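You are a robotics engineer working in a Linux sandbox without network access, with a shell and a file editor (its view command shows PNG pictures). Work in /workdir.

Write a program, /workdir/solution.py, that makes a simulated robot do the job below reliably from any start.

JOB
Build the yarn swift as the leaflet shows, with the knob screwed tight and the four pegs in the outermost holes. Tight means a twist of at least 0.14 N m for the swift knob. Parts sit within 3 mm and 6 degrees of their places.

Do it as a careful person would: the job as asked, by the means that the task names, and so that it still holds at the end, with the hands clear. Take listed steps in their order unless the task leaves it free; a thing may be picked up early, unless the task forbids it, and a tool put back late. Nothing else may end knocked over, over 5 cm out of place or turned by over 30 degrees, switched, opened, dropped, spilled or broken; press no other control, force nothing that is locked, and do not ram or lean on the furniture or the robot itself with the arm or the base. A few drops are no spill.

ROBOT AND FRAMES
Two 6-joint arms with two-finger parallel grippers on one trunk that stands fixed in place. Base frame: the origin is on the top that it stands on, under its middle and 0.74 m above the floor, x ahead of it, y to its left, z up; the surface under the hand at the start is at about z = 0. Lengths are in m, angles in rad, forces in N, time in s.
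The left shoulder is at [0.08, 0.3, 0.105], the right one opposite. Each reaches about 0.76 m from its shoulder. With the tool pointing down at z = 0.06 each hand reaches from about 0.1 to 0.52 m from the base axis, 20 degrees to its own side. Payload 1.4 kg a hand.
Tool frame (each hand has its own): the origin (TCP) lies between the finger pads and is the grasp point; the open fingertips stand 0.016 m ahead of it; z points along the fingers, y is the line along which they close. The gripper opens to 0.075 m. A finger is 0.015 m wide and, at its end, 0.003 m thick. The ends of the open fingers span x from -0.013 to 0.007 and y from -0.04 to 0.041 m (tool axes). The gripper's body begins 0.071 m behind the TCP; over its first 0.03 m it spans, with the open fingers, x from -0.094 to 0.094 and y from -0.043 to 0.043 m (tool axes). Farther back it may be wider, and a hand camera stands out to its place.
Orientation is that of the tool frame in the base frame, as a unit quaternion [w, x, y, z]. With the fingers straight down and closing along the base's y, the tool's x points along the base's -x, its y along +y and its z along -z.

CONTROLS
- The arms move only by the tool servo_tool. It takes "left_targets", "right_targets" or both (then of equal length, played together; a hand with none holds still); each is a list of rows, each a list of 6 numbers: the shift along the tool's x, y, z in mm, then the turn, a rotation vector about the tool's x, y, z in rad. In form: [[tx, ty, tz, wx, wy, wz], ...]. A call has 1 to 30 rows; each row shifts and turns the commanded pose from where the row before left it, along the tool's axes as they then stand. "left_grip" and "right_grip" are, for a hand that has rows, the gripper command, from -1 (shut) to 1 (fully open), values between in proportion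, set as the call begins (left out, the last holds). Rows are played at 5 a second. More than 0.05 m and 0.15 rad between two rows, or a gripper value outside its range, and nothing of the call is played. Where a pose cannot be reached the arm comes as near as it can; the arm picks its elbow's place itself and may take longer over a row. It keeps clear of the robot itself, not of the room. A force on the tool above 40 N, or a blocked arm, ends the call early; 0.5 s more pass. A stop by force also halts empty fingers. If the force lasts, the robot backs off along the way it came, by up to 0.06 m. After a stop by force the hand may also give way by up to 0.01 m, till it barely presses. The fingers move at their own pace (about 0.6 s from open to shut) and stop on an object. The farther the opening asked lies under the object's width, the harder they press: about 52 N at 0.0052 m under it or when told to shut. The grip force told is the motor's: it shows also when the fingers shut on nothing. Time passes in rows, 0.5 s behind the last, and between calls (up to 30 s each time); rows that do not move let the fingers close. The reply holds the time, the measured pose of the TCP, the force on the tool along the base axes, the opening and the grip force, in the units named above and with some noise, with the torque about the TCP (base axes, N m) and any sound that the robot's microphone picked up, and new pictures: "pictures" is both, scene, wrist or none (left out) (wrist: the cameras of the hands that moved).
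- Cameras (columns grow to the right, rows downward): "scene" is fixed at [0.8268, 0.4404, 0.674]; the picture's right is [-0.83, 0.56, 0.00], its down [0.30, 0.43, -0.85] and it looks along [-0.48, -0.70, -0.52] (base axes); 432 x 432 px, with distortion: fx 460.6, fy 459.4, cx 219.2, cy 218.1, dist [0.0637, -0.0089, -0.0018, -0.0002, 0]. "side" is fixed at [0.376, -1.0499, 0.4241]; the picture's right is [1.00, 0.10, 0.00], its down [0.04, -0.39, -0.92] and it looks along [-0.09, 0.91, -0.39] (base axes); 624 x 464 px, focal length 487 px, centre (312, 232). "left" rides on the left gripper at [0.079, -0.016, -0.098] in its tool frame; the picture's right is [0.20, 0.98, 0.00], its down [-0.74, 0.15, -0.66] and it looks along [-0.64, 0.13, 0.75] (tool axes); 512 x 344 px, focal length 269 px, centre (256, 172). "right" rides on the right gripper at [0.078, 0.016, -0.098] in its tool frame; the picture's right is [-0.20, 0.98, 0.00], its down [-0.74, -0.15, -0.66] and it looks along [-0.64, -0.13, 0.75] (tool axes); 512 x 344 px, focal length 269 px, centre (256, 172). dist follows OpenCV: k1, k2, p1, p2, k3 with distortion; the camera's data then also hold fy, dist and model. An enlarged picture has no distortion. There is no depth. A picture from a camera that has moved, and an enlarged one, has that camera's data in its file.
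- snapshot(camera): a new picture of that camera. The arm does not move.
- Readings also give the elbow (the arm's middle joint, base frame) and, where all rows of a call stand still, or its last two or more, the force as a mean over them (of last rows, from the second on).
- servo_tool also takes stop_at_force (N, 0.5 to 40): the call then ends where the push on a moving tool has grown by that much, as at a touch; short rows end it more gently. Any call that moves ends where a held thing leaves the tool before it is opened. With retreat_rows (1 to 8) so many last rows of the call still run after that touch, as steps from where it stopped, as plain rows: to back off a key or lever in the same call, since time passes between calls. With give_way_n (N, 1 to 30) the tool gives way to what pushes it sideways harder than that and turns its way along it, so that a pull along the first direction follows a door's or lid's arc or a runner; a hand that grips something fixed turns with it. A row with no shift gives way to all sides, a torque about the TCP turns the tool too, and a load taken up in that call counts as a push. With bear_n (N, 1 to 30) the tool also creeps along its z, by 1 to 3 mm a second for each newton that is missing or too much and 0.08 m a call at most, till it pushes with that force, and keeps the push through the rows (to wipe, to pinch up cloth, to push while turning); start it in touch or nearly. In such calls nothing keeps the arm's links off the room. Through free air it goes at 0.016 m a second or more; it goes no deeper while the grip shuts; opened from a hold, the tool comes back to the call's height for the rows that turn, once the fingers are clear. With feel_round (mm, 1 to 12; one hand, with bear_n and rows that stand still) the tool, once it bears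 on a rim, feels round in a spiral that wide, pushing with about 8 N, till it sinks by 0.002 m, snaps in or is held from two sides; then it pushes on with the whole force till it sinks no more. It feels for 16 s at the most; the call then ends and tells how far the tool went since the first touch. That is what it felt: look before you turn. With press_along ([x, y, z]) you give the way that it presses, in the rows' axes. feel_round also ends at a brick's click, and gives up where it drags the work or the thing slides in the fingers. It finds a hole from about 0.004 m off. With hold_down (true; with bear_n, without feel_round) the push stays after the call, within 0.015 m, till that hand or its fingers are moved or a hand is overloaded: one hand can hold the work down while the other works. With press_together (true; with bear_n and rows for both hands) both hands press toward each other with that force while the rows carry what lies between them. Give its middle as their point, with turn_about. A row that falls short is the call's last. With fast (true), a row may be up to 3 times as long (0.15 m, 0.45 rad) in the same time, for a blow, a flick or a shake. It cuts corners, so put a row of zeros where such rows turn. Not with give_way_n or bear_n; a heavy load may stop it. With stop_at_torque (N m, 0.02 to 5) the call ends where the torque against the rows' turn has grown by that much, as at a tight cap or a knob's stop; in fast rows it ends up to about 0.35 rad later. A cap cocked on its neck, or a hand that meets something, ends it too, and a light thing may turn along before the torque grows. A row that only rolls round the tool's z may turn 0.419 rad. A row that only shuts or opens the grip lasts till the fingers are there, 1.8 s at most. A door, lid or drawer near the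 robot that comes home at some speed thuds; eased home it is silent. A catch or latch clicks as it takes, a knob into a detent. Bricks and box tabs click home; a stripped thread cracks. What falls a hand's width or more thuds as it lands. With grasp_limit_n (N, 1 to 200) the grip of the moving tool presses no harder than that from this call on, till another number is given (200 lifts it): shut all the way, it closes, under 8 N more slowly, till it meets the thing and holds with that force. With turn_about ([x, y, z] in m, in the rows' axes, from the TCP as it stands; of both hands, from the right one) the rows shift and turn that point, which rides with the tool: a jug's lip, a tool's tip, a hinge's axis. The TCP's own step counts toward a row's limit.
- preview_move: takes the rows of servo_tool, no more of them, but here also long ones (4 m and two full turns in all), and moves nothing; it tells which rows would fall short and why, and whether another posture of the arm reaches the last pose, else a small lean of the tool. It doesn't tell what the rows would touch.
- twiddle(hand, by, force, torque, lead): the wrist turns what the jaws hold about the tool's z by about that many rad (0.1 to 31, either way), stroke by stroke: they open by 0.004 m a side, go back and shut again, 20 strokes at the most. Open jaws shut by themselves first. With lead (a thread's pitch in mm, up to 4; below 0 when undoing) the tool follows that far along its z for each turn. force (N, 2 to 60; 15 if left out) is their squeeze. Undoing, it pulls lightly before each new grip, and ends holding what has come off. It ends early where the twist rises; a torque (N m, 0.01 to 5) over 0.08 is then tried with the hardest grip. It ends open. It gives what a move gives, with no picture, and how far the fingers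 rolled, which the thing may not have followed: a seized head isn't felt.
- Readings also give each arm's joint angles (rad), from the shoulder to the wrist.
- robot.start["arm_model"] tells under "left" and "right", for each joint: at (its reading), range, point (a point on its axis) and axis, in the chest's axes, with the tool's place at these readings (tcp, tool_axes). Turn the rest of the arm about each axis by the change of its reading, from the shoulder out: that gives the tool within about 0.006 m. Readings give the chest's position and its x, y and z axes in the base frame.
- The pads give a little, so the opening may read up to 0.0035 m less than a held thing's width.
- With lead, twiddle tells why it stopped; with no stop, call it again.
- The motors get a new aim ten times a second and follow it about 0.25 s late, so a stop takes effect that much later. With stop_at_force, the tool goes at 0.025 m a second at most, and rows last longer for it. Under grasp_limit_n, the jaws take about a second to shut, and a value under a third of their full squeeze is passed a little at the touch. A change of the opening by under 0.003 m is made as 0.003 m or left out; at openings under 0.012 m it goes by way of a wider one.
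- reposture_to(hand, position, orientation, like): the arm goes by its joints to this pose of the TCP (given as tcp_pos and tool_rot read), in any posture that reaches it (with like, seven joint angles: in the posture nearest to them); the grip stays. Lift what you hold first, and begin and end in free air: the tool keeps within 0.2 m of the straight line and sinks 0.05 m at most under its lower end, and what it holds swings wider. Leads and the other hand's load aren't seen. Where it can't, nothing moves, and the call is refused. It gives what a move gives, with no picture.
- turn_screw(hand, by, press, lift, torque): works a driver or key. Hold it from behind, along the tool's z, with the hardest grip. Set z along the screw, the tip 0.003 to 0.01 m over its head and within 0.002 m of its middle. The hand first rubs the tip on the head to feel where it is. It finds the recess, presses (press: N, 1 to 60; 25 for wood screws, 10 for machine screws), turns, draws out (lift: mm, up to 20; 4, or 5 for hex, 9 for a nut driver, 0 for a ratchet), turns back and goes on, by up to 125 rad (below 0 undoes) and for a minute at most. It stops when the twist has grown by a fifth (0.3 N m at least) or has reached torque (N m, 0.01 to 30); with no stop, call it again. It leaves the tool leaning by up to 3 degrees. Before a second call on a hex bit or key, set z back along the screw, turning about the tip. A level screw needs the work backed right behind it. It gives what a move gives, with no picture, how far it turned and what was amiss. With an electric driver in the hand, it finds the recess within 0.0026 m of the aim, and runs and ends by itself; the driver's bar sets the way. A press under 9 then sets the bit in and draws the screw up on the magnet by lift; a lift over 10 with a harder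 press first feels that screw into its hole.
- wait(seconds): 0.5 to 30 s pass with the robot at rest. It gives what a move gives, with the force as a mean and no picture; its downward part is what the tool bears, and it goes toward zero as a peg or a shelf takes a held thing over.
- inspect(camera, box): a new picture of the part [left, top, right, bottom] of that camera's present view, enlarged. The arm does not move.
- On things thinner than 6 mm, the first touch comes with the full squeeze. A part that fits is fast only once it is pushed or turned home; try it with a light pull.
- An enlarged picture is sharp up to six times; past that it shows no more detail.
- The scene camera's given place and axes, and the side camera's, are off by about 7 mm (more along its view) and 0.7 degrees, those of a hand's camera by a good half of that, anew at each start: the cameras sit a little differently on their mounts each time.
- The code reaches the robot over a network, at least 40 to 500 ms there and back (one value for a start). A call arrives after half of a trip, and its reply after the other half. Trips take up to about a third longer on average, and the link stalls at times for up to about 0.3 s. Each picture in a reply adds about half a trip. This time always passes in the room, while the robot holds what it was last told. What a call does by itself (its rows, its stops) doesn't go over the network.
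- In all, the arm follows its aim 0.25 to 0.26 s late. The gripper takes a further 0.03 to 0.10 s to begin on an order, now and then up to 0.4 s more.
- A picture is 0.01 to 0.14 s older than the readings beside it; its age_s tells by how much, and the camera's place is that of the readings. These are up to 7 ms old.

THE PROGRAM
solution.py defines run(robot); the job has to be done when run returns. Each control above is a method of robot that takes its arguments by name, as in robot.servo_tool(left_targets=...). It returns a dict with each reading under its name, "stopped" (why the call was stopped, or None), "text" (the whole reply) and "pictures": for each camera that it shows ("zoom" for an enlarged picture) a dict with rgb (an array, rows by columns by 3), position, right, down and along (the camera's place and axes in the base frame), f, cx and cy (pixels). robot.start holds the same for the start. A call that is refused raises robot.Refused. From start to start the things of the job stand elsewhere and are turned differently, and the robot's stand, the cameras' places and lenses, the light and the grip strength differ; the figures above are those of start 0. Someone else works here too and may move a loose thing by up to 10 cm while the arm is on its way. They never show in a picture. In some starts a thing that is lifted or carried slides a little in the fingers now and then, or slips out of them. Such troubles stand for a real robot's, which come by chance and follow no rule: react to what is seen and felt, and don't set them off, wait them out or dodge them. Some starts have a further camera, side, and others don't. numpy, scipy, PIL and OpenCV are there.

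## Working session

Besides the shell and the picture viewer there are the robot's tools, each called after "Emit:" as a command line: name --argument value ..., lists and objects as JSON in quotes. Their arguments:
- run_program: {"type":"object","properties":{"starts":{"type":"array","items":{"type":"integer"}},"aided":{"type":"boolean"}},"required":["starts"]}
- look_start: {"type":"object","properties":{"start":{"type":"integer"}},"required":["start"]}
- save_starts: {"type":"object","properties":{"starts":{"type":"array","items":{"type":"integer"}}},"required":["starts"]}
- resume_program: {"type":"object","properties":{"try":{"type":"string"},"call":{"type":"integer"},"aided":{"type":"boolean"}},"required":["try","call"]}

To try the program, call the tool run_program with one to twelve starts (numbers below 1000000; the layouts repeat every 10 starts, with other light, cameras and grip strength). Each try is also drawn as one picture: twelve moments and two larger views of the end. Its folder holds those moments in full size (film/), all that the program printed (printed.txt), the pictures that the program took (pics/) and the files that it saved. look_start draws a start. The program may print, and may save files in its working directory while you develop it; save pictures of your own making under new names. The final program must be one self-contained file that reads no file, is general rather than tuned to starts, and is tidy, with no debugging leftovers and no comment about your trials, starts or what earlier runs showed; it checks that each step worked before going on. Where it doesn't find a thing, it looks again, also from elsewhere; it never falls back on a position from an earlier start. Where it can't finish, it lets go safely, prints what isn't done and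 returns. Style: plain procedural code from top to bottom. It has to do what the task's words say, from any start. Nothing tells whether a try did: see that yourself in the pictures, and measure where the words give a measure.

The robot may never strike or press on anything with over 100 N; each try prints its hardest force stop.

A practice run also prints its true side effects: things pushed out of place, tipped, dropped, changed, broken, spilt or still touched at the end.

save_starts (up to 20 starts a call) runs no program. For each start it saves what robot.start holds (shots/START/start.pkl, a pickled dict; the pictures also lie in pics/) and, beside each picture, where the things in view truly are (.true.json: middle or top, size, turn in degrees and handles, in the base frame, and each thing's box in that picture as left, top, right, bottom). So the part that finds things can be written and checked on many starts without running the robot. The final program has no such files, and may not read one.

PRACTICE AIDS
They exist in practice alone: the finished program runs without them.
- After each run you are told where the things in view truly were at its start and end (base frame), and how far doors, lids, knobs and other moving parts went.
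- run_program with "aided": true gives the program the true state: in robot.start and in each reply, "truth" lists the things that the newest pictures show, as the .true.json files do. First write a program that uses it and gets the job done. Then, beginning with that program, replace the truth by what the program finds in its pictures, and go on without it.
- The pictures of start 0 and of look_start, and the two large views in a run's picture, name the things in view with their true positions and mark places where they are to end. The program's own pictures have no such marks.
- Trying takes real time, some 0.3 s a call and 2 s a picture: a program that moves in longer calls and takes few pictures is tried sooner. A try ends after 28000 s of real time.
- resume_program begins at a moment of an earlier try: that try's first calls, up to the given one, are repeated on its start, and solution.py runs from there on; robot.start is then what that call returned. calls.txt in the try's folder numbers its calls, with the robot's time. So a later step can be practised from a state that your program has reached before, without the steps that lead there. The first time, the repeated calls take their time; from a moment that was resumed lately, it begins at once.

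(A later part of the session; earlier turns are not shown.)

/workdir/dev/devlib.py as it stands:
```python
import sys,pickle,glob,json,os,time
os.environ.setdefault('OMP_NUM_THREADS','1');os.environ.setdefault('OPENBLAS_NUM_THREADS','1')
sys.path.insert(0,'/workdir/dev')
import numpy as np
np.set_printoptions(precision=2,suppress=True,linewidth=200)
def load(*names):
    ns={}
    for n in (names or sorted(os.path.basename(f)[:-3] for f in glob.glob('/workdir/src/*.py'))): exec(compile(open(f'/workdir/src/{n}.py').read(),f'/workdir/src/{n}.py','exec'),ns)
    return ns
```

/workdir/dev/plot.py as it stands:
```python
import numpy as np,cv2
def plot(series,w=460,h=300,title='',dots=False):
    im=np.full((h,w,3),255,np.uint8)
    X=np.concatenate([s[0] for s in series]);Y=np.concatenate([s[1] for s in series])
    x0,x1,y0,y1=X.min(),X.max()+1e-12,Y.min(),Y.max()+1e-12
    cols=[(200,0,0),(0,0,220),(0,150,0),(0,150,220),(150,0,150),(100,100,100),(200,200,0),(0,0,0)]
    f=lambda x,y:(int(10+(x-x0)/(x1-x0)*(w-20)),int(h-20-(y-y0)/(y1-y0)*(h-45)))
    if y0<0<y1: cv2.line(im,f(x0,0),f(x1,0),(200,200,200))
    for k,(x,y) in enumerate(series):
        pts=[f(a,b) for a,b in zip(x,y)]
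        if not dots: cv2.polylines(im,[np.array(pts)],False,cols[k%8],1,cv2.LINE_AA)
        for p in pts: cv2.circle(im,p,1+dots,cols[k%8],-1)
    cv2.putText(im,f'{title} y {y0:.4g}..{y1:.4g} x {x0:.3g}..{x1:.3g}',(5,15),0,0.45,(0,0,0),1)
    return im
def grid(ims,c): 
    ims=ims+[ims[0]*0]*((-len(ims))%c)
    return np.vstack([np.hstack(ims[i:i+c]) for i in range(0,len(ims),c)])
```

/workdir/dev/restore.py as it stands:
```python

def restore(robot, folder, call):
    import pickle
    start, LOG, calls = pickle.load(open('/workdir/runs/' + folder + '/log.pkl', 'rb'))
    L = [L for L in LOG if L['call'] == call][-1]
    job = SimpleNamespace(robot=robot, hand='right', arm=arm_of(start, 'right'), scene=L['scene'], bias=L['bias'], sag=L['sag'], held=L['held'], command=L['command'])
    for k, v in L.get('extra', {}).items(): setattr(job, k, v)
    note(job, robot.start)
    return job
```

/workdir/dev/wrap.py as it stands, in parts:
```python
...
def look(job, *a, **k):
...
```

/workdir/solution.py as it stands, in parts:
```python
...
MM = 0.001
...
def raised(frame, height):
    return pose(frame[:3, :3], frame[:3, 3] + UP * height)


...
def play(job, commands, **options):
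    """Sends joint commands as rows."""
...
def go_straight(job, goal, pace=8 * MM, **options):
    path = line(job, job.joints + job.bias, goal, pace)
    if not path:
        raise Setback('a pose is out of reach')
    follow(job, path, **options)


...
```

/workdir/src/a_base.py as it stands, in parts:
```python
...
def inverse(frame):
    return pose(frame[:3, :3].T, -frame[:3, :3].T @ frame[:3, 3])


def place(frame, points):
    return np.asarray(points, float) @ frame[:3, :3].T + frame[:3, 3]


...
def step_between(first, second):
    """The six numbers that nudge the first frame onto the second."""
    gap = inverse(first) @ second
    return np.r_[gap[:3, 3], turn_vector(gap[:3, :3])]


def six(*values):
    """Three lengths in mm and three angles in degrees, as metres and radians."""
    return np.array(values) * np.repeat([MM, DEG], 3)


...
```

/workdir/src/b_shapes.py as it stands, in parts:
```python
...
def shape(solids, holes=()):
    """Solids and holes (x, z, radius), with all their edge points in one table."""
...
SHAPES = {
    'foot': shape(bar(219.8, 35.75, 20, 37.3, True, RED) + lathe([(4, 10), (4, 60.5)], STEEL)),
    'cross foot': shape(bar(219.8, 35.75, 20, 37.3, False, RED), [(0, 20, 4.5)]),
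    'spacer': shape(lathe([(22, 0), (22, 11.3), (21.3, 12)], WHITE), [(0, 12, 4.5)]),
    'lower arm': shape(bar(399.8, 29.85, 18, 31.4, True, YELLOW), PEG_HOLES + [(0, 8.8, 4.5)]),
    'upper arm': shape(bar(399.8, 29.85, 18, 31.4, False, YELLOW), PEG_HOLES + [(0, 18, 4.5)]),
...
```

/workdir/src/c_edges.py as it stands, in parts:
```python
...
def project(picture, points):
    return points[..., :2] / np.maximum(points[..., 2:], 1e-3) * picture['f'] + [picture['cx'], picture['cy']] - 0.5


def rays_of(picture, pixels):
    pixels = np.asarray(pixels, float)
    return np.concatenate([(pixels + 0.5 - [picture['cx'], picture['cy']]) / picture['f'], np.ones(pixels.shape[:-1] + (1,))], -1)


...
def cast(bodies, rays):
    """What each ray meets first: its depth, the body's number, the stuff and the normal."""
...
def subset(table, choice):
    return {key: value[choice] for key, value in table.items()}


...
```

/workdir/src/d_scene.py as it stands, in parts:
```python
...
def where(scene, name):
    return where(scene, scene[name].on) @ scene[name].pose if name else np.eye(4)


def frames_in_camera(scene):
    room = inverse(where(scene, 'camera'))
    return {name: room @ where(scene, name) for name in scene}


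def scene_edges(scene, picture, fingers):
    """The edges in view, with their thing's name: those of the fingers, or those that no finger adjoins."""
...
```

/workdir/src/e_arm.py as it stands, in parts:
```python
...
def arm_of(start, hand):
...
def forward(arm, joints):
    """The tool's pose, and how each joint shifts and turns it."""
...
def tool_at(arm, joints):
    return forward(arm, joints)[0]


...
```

```bash
cd /workdir && cat > dev/e2.py <<'EOF'
import sys, pickle, numpy as np
sys.path.insert(0,'/workdir/dev')
from devlib import load
G=load(); globals().update(G)
np.set_printoptions(precision=2, suppress=True, linewidth=220, sign=' ', floatmode='fixed')
st0,_,_ = pickle.load(open('runs/009_start0/log.pkl','rb')); arm=arm_of(st0,'right')
print(arm.points, arm.axes, arm.limits)
st, LOG, calls = pickle.load(open('runs/011_start0/log.pkl', 'rb'))
for A,B in zip(LOG,LOG[1:]):
    sa,sb=A['scene'],B['scene']; n=B['held']
    pred = inverse(where(sa,'foot')) @ tool_at(arm,B['joints']+A['bias']) @ sa[n].pose
    got = inverse(where(sb,'foot')) @ where(sb,n)
    print(B['call'], (got[:3,3]-pred[:3,3])*1000, 'dbias', (B['bias']-A['bias'])*1000, 'inhand', step_between(sb[n].expected, sb[n].pose)/six(1,1,1,1,1,1))
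J=forward(arm,LOG[0]['joints'])[1]; print(J)
EOF
python dev/e2.py
```

```text
[[ 0.06 -0.30  0.06]
 [ 0.08 -0.30  0.10]
 [ 0.20 -0.30  0.34]
 [ 0.45 -0.30  0.36]
 [ 0.48 -0.30  0.29]
 [ 0.44 -0.30  0.25]] [[ 0.00  0.00  1.00]
 [-0.01  1.00  0.00]
 [-0.01  1.00  0.00]
 [-0.01  1.00  0.00]
 [-1.00 -0.01  0.02]
 [-0.02  0.01 -1.00]] [[-2.58  3.02]
 [-1.54  2.06]
 [ 0.03  3.05]
 [-1.54  1.54]
 [ 0.03  3.11]
 [-2.06  2.06]]
4 [-0.34  0.27  0.74] dbias [ 0.41 -0.61 -1.90  2.35 -0.68  0.48] inhand [-0.23  0.15  0.41 -0.11  0.14 -0.09]
11 [ 1.27 -1.48 -0.72] dbias [-6.72  0.09  1.66 -2.01  2.12 -2.13] inhand [-0.12  0.11  0.22 -0.09  0.05 -0.06]
13 [-0.08 -0.24  0.62] dbias [-0.87 -0.20 -1.77  2.66  0.12 -0.66] inhand [-0.16  0.13  0.32 -0.11  0.10 -0.09]
19 [-0.17  1.16 -0.82] dbias [ 5.39  0.65  2.00 -5.16 -0.98 -0.23] inhand [-0.10  0.12  0.26 -0.12  0.12 -0.09]
21 [-0.70  0.19  0.55] dbias [-0.44 -1.61 -0.38  2.71 -2.92 -0.25] inhand [-0.07  0.08  0.23 -0.11  0.08 -0.05]
28 [ 0.26  0.39 -0.42] dbias [-0.74  1.98  0.32 -1.83 -0.99  1.13] inhand [-0.13  0.11  0.23 -0.13  0.07 -0.07]
30 [ 0.50 -1.67  0.82] dbias [-4.44 -1.23 -2.51  5.50  4.53 -0.06] inhand [-0.12  0.11  0.23 -0.11  0.07 -0.07]
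35 [ 0.69  0.77 -0.83] dbias [-0.32  0.33  2.24 -6.53 -1.40  1.18] inhand [-0.16  0.12  0.24 -0.10  0.07 -0.07]
37 [-1.53  0.54  0.81] dbias [ 3.83  0.22 -1.76  4.94 -3.37 -3.14] inhand [-0.16  0.12  0.30 -0.12  0.11 -0.09]
40 [ 1.06 -0.72 -0.76] dbias [-4.19  1.19  1.44 -2.88  2.17  1.11] inhand [-0.11  0.12  0.25 -0.12  0.10 -0.09]
42 [-0.17 -0.57  0.67] dbias [-0.75 -2.22 -1.51  3.70  1.85  0.63] inhand [-0.13  0.11  0.16 -0.09  0.05 -0.09]
49 [ 1.06  0.50 -1.00] dbias [-0.02  1.56  1.84 -7.02 -0.74 -2.32] inhand [-0.02  0.09  0.16 -0.07  0.09 -0.08]
51 [-1.98  0.59  0.96] dbias [ 4.80 -0.88 -1.45  6.26 -3.06 -0.58] inhand [-0.05  0.10  0.20 -0.09  0.08 -0.07]
55 [ 1.51  0.29 -0.66] dbias [ 0.47  3.09 -0.96 -4.90  3.23  0.68] inhand [-0.08  0.13  0.25 -0.12  0.11 -0.10]
57 [-0.38 -1.44  0.43] dbias [-5.68 -1.79  1.02  3.69  0.42 -1.05] inhand [-0.19  0.15  0.38 -0.16  0.16 -0.12]
64 [ 0.74  1.06 -0.63] dbias [ 0.82  0.70  0.42 -4.90 -1.70  1.52] inhand [-0.12  0.15  0.19 -0.11  0.06 -0.11]
66 [-1.76  0.34  0.99] dbias [ 4.11 -1.89 -1.12  5.49 -2.47 -2.24] inhand [-0.14  0.15  0.24 -0.13  0.07 -0.10]
70 [ 0.90 -1.28 -0.95] dbias [-4.72  1.24  2.16 -1.44  4.03  2.67] inhand [-0.07  0.09  0.12 -0.08  0.04 -0.07]
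72 [ 0.13 -0.52  0.54] dbias [-0.70 -2.09 -0.63  1.38  2.02 -0.83] inhand [-0.08  0.12  0.23 -0.10  0.10 -0.11]
76 [-0.84  1.62 -0.21] dbias [ 5.93  1.10  0.25 -1.88 -3.55  0.30] inhand [-0.04  0.13  0.20 -0.08  0.09 -0.12]
78 [-0.45  0.34  0.70] dbias [ 0.29 -0.53 -1.67  2.92 -1.65  1.44] inhand [-0.08  0.10  0.26 -0.11  0.11 -0.10]
85 [ 1.33  0.01 -0.90] dbias [-2.56  1.19  1.49 -6.49  0.02 -2.88] inhand [-0.09  0.14  0.24 -0.09  0.09 -0.10]
87 [-0.03 -1.40  0.68] dbias [-3.78  0.18 -2.28  6.48  2.93  0.11] inhand [-0.10  0.14  0.20 -0.10  0.08 -0.11]
[[ 0.05 -0.02 -0.26 -0.23 -0.05  0.03]
 [ 0.20  0.01  0.09  0.08 -0.16  0.03]
 [-0.00 -0.18 -0.22  0.03 -0.02 -0.00]
 [ 0.00  0.32  0.32  0.32 -0.95  0.01]
 [ 0.00  0.95  0.95  0.95  0.32 -0.04]
 [ 1.00  0.00 -0.00 -0.00 -0.02 -1.00]]
```

```bash
cd /workdir && cat > dev/exp2.py <<'EOF'

def run(robot):
    job = restore(robot, '009_start0', 179)
    go_straight(job, raised(job.scene['hand'].pose, 22 * MM))
    look(job)
    base = job.joints + job.sag
    sg = np.array([1, 1, -1, 1, 1, 1])
    for v in list(range(0, 24, 3)) + list(range(24, -24, -3)) + list(range(-24, 24, 3)) + [24, 12, 0, -8, 0, 8, 0, -8, -16, -8, 0, 8, 16, 0]:
        play(job, [base + sg * v * 0.001])
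        look(job)
EOF
cat src/*.py dev/restore.py dev/exp2.py dev/wrap.py > solution.py
cat > dev/e3.py <<'EOF'
import pickle, numpy as np, sys, cv2
sys.path.insert(0,'dev')
from plot import *
st,LOG,calls=pickle.load(open(sys.argv[1]+'/log.pkl','rb'))
LOG=LOG[1:]
C=np.array([L['command'] for L in LOG])*1000; Q=np.array([L['joints'] for L in LOG])*1000; B=np.array([L['bias'] for L in LOG])*1000
ims=[];n=np.arange(len(C))
for j in range(6):
    ims.append(plot([(n,C[:,j]-C[:,j].mean()),(n,Q[:,j]-Q[:,j].mean()),(n,Q[:,j]+B[:,j]-(Q+B)[:,j].mean()),(n,B[:,j]-B[:,j].mean())],w=520,h=330,title=f'j{j}'))
for j in range(6):
    ims.append(plot([(C[:,j]-Q[:,j],B[:,j])],w=520,h=250,title=f'bias vs slack j{j}'))
cv2.imwrite('/tmp/o.png',np.vstack([grid(ims[:6],3),grid(ims[6:],3)]))
EOF
```

```text
(no output)
```

Emit:
resume_program --try "009_start0" --call 179 --aided true

```text
start 0: the program ran to its end; ended at 357 s after 110 calls; force stops 0; side effects: sw arm low is still touched; picture: runs/013_start0/film.png
truly, at the start (base frame, m): swift foot middle [0.233, -0.35, 0.038], turned 90.0 degrees; cross foot middle [0.258, -0.59, 0.018], turned -180.0 degrees; nylon spacer middle [0.178, -0.515, 0.014], turned -90.0 degrees; swift arm middle [0.363, -0.335, 0.017], turned 90.0 degrees; swift arm middle [0.426, -0.335, 0.017], turned 90.0 degrees; yarn peg middle [0.388, -0.075, 0.056], turned -90.0 degrees; yarn peg middle [0.333, -0.075, 0.056], turned -90.0 degrees; yarn peg middle [0.278, -0.075, 0.056], turned -90.0 degrees; yarn peg middle [0.223, -0.075, 0.056], turned -90.0 degrees; swift knob middle [0.208, -0.175, 0.02], turned -90.0 degrees; swift parts board middle [0.288, -0.35, 0.013], turned 90.0 degrees
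truly, at the end (base frame, m): swift foot middle [0.233, -0.32, 0.038], turned 130.0 degrees; cross foot middle [0.233, -0.32, 0.018], turned -139.0 degrees; nylon spacer middle [0.234, -0.319, 0.034], turned -80.0 degrees; swift arm middle [0.231, -0.319, 0.101], turned 130.0 degrees; swift arm middle [0.426, -0.335, 0.017], turned 90.0 degrees; yarn peg middle [0.388, -0.075, 0.056], turned -90.0 degrees; yarn peg middle [0.333, -0.075, 0.056], turned -90.0 degrees; yarn peg middle [0.278, -0.075, 0.056], turned -90.0 degrees; yarn peg middle [0.223, -0.075, 0.056], turned -90.0 degrees; swift knob middle [0.208, -0.175, 0.02], turned -90.0 degrees; swift parts board middle [0.288, -0.35, 0.013], turned 90.0 degrees; yarn swift leaflet middle [-0.141, -0.308, 0.133], turned 95.0 degrees; red napkin middle [0.155, -0.774, 0.022], its own corners [[0.244, -0.859, 0.019], [0.245, -0.694, 0.004], [0.076, -0.693, 0.031], [0.08, -0.859, 0.039]], 42% lying open
```

```bash
cd /workdir && python dev/e3.py runs/013_start0
```

```text
(no output)
```

View /tmp/o.png

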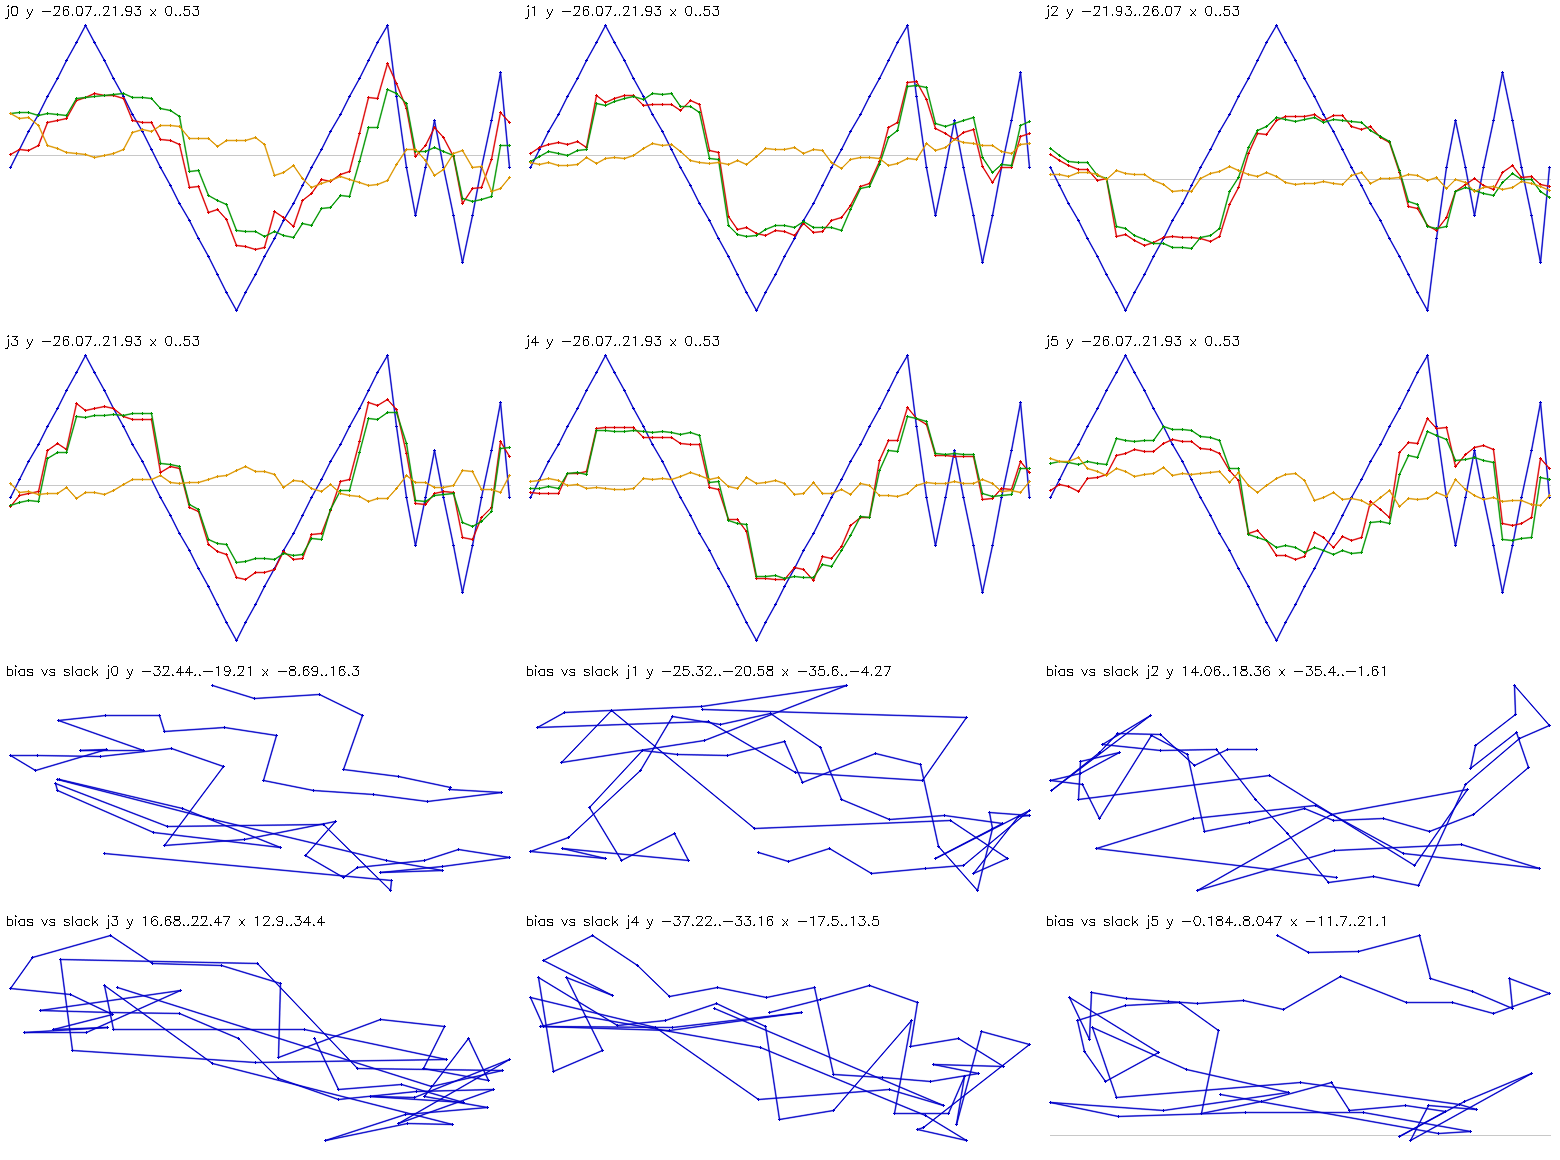

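```bash
cd /workdir && python dev/ov.py runs/009_start0 /tmp/o.png 2.5 130,40,340,240 22 24 26 29 31 32
```

```text
(no output)
```

View /tmp/o.png

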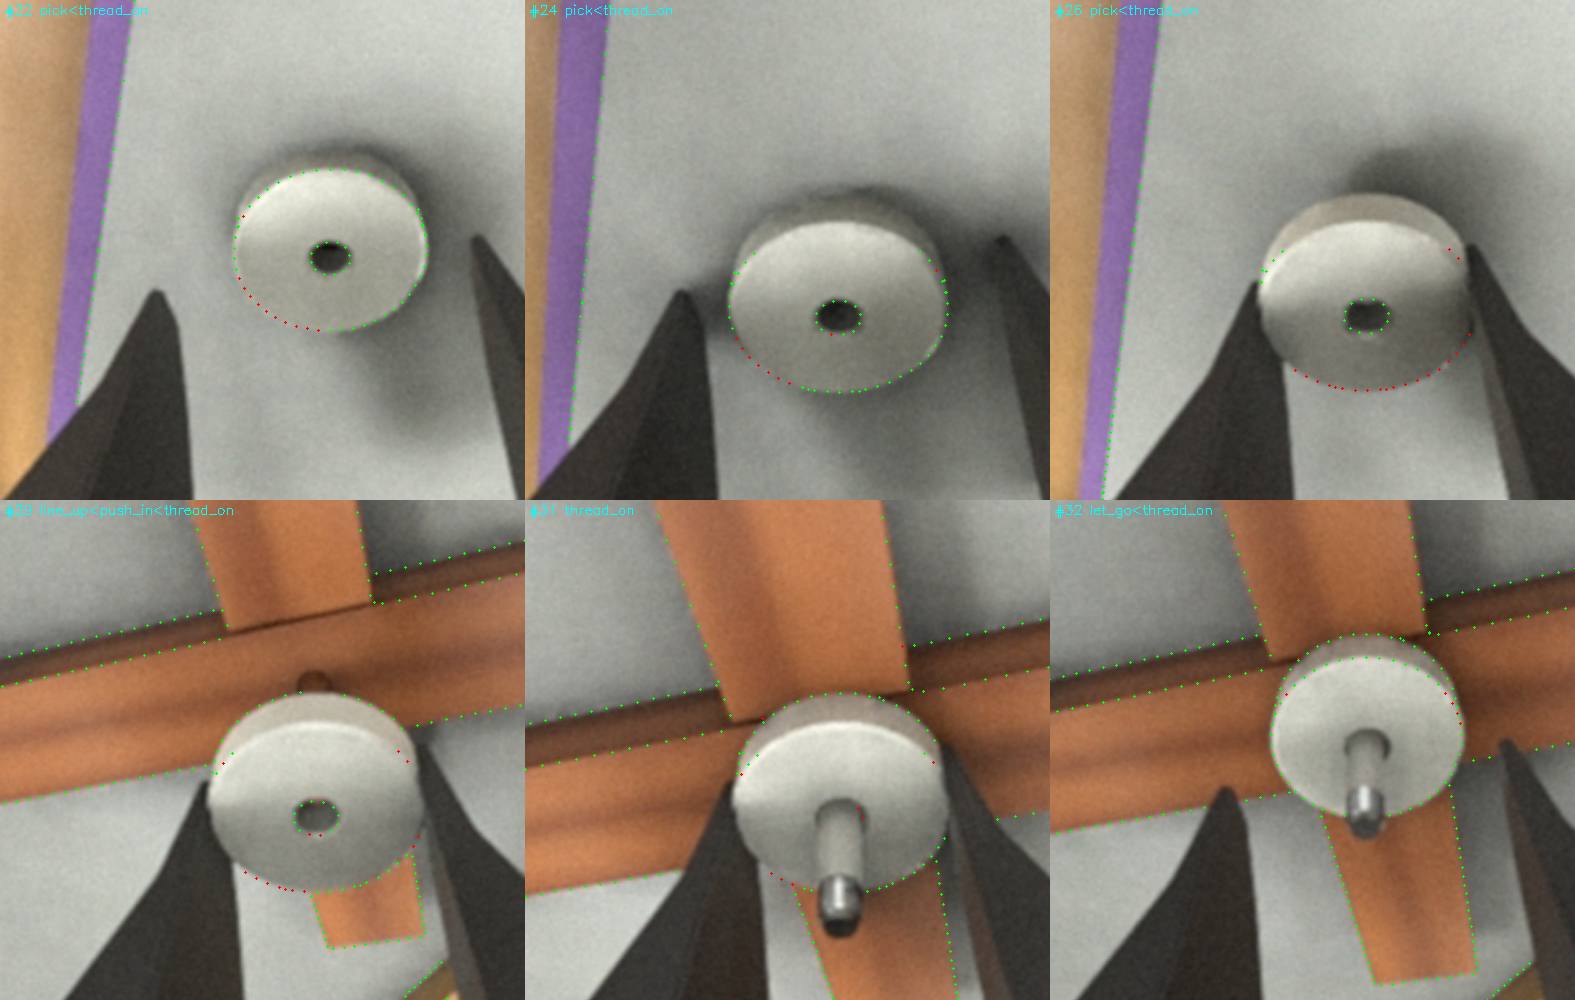

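```bash
cd /workdir && cat > dev/e4.py <<'EOF'
import sys, pickle, numpy as np
sys.path.insert(0,'/workdir/dev')
from devlib import load
G=load(); globals().update(G)
np.set_printoptions(precision=2, suppress=True, linewidth=220)
st, LOG, calls = pickle.load(open('runs/009_start0/log.pkl', 'rb'))
L=LOG[29]; sc=L['scene']; pic=L['picture']
fr=frames_in_camera(sc); form=SHAPES['spacer']
p=place(fr['spacer'],form['point']); px=project(pic,p)
i=np.flatnonzero((np.abs(form['point'][:,2])<1e-6)&(px[:,1]<125))
print(px[i][:6]); 
names=[n for n in sc if sc[n].kind]; bodies=[(SHAPES[sc[n].kind],fr[n]) for n in names]
print(cast(bodies,p[i]/p[i,2:])[0]-p[i,2])
for d in (-2,2):
    c=cast(bodies,rays_of(pic,px[i]+[0,d])); print([names[k] for k in c[1]], c[2], c[0]-p[i,2])
e=scene_edges(sc,pic,False); e=subset(e,e['name']=='spacer'); print(e['pixel'][e['pixel'][:,1]<135], e['contrast'][e['pixel'][:,1]<135])
EOF
python dev/e4.py
```

```text
[[282.57 124.12]
 [277.9  121.35]
 [272.71 119.12]
 [267.19 117.51]
 [261.37 116.54]
 [255.48 116.26]]
[-0.   -0.   -0.   -0.   -0.   -0.   -0.   -0.   -0.    0.05  0.05]
['cross foot', 'cross foot', 'cross foot', 'cross foot', 'foot', 'foot', 'cross foot', 'cross foot', 'cross foot', 'cross foot', 'cross foot'] [1 1 1 1 5 5 1 1 1 1 1] [0.05 0.05 0.05 0.05 0.04 0.04 0.05 0.05 0.05 0.05 0.05]
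['spacer', 'spacer', 'spacer', 'spacer', 'spacer', 'spacer', 'spacer', 'spacer', 'spacer', 'spacer', 'spacer'] [4 4 4 4 4 4 4 4 4 4 4] [-0. -0. -0. -0. -0. -0. -0. -0. -0. -0. -0.]
[[290.17 131.03]
 [286.7  127.39]
 [282.57 124.12]
 [277.9  121.35]
 [272.71 119.12]
 [267.19 117.51]
 [249.55 116.67]
 [243.81 117.76]
 [238.3  119.5 ]
 [233.23 121.83]
 [228.6  124.72]
 [224.6  128.05]
 [221.22 131.78]] [[-0.43 -0.32  0.1 ]
 [-0.43 -0.32  0.1 ]
 [-0.43 -0.32  0.1 ]
 [-0.43 -0.32  0.1 ]
 [-0.43 -0.32  0.1 ]
 [-0.43 -0.32  0.1 ]
 [-0.43 -0.32  0.1 ]
 [-0.43 -0.32  0.1 ]
 [-0.43 -0.32  0.1 ]
 [-0.43 -0.32  0.1 ]
 [-0.43 -0.32  0.1 ]
 [-0.43 -0.32  0.1 ]
 [-0.43 -0.32  0.1 ]]
```

```bash
cd /workdir && python -c "
import cv2,glob
a=cv2.imread('start0/pics/000_side.png'); print(a.shape)
fs=sorted(glob.glob('runs/009_start0/film/*')); print(fs)
b=cv2.imread(fs[3]); c=cv2.imread(fs[8]); print(b.shape)
import numpy as np
r=lambda i:cv2.resize(i,(int(i.shape[1]*700/i.shape[0]),700),interpolation=cv2.INTER_CUBIC)
cv2.imwrite('/tmp/o.png',np.hstack([r(a[0:300,100:420]),r(b[60:300,100:330]),r(c[60:300,100:330])]))
"
```

```text
(464, 624, 3)
['runs/009_start0/film/00_0s.png', 'runs/009_start0/film/01_20s.png', 'runs/009_start0/film/02_48s.png', 'runs/009_start0/film/03_66s.png', 'runs/009_start0/film/04_85s.png', 'runs/009_start0/film/05_106s.png', 'runs/009_start0/film/06_127s.png', 'runs/009_start0/film/07_156s.png', 'runs/009_start0/film/08_184s.png', 'runs/009_start0/film/09_219s.png', 'runs/009_start0/film/10_258s.png', 'runs/009_start0/film/11_299s.png']
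(400, 640, 3)
```

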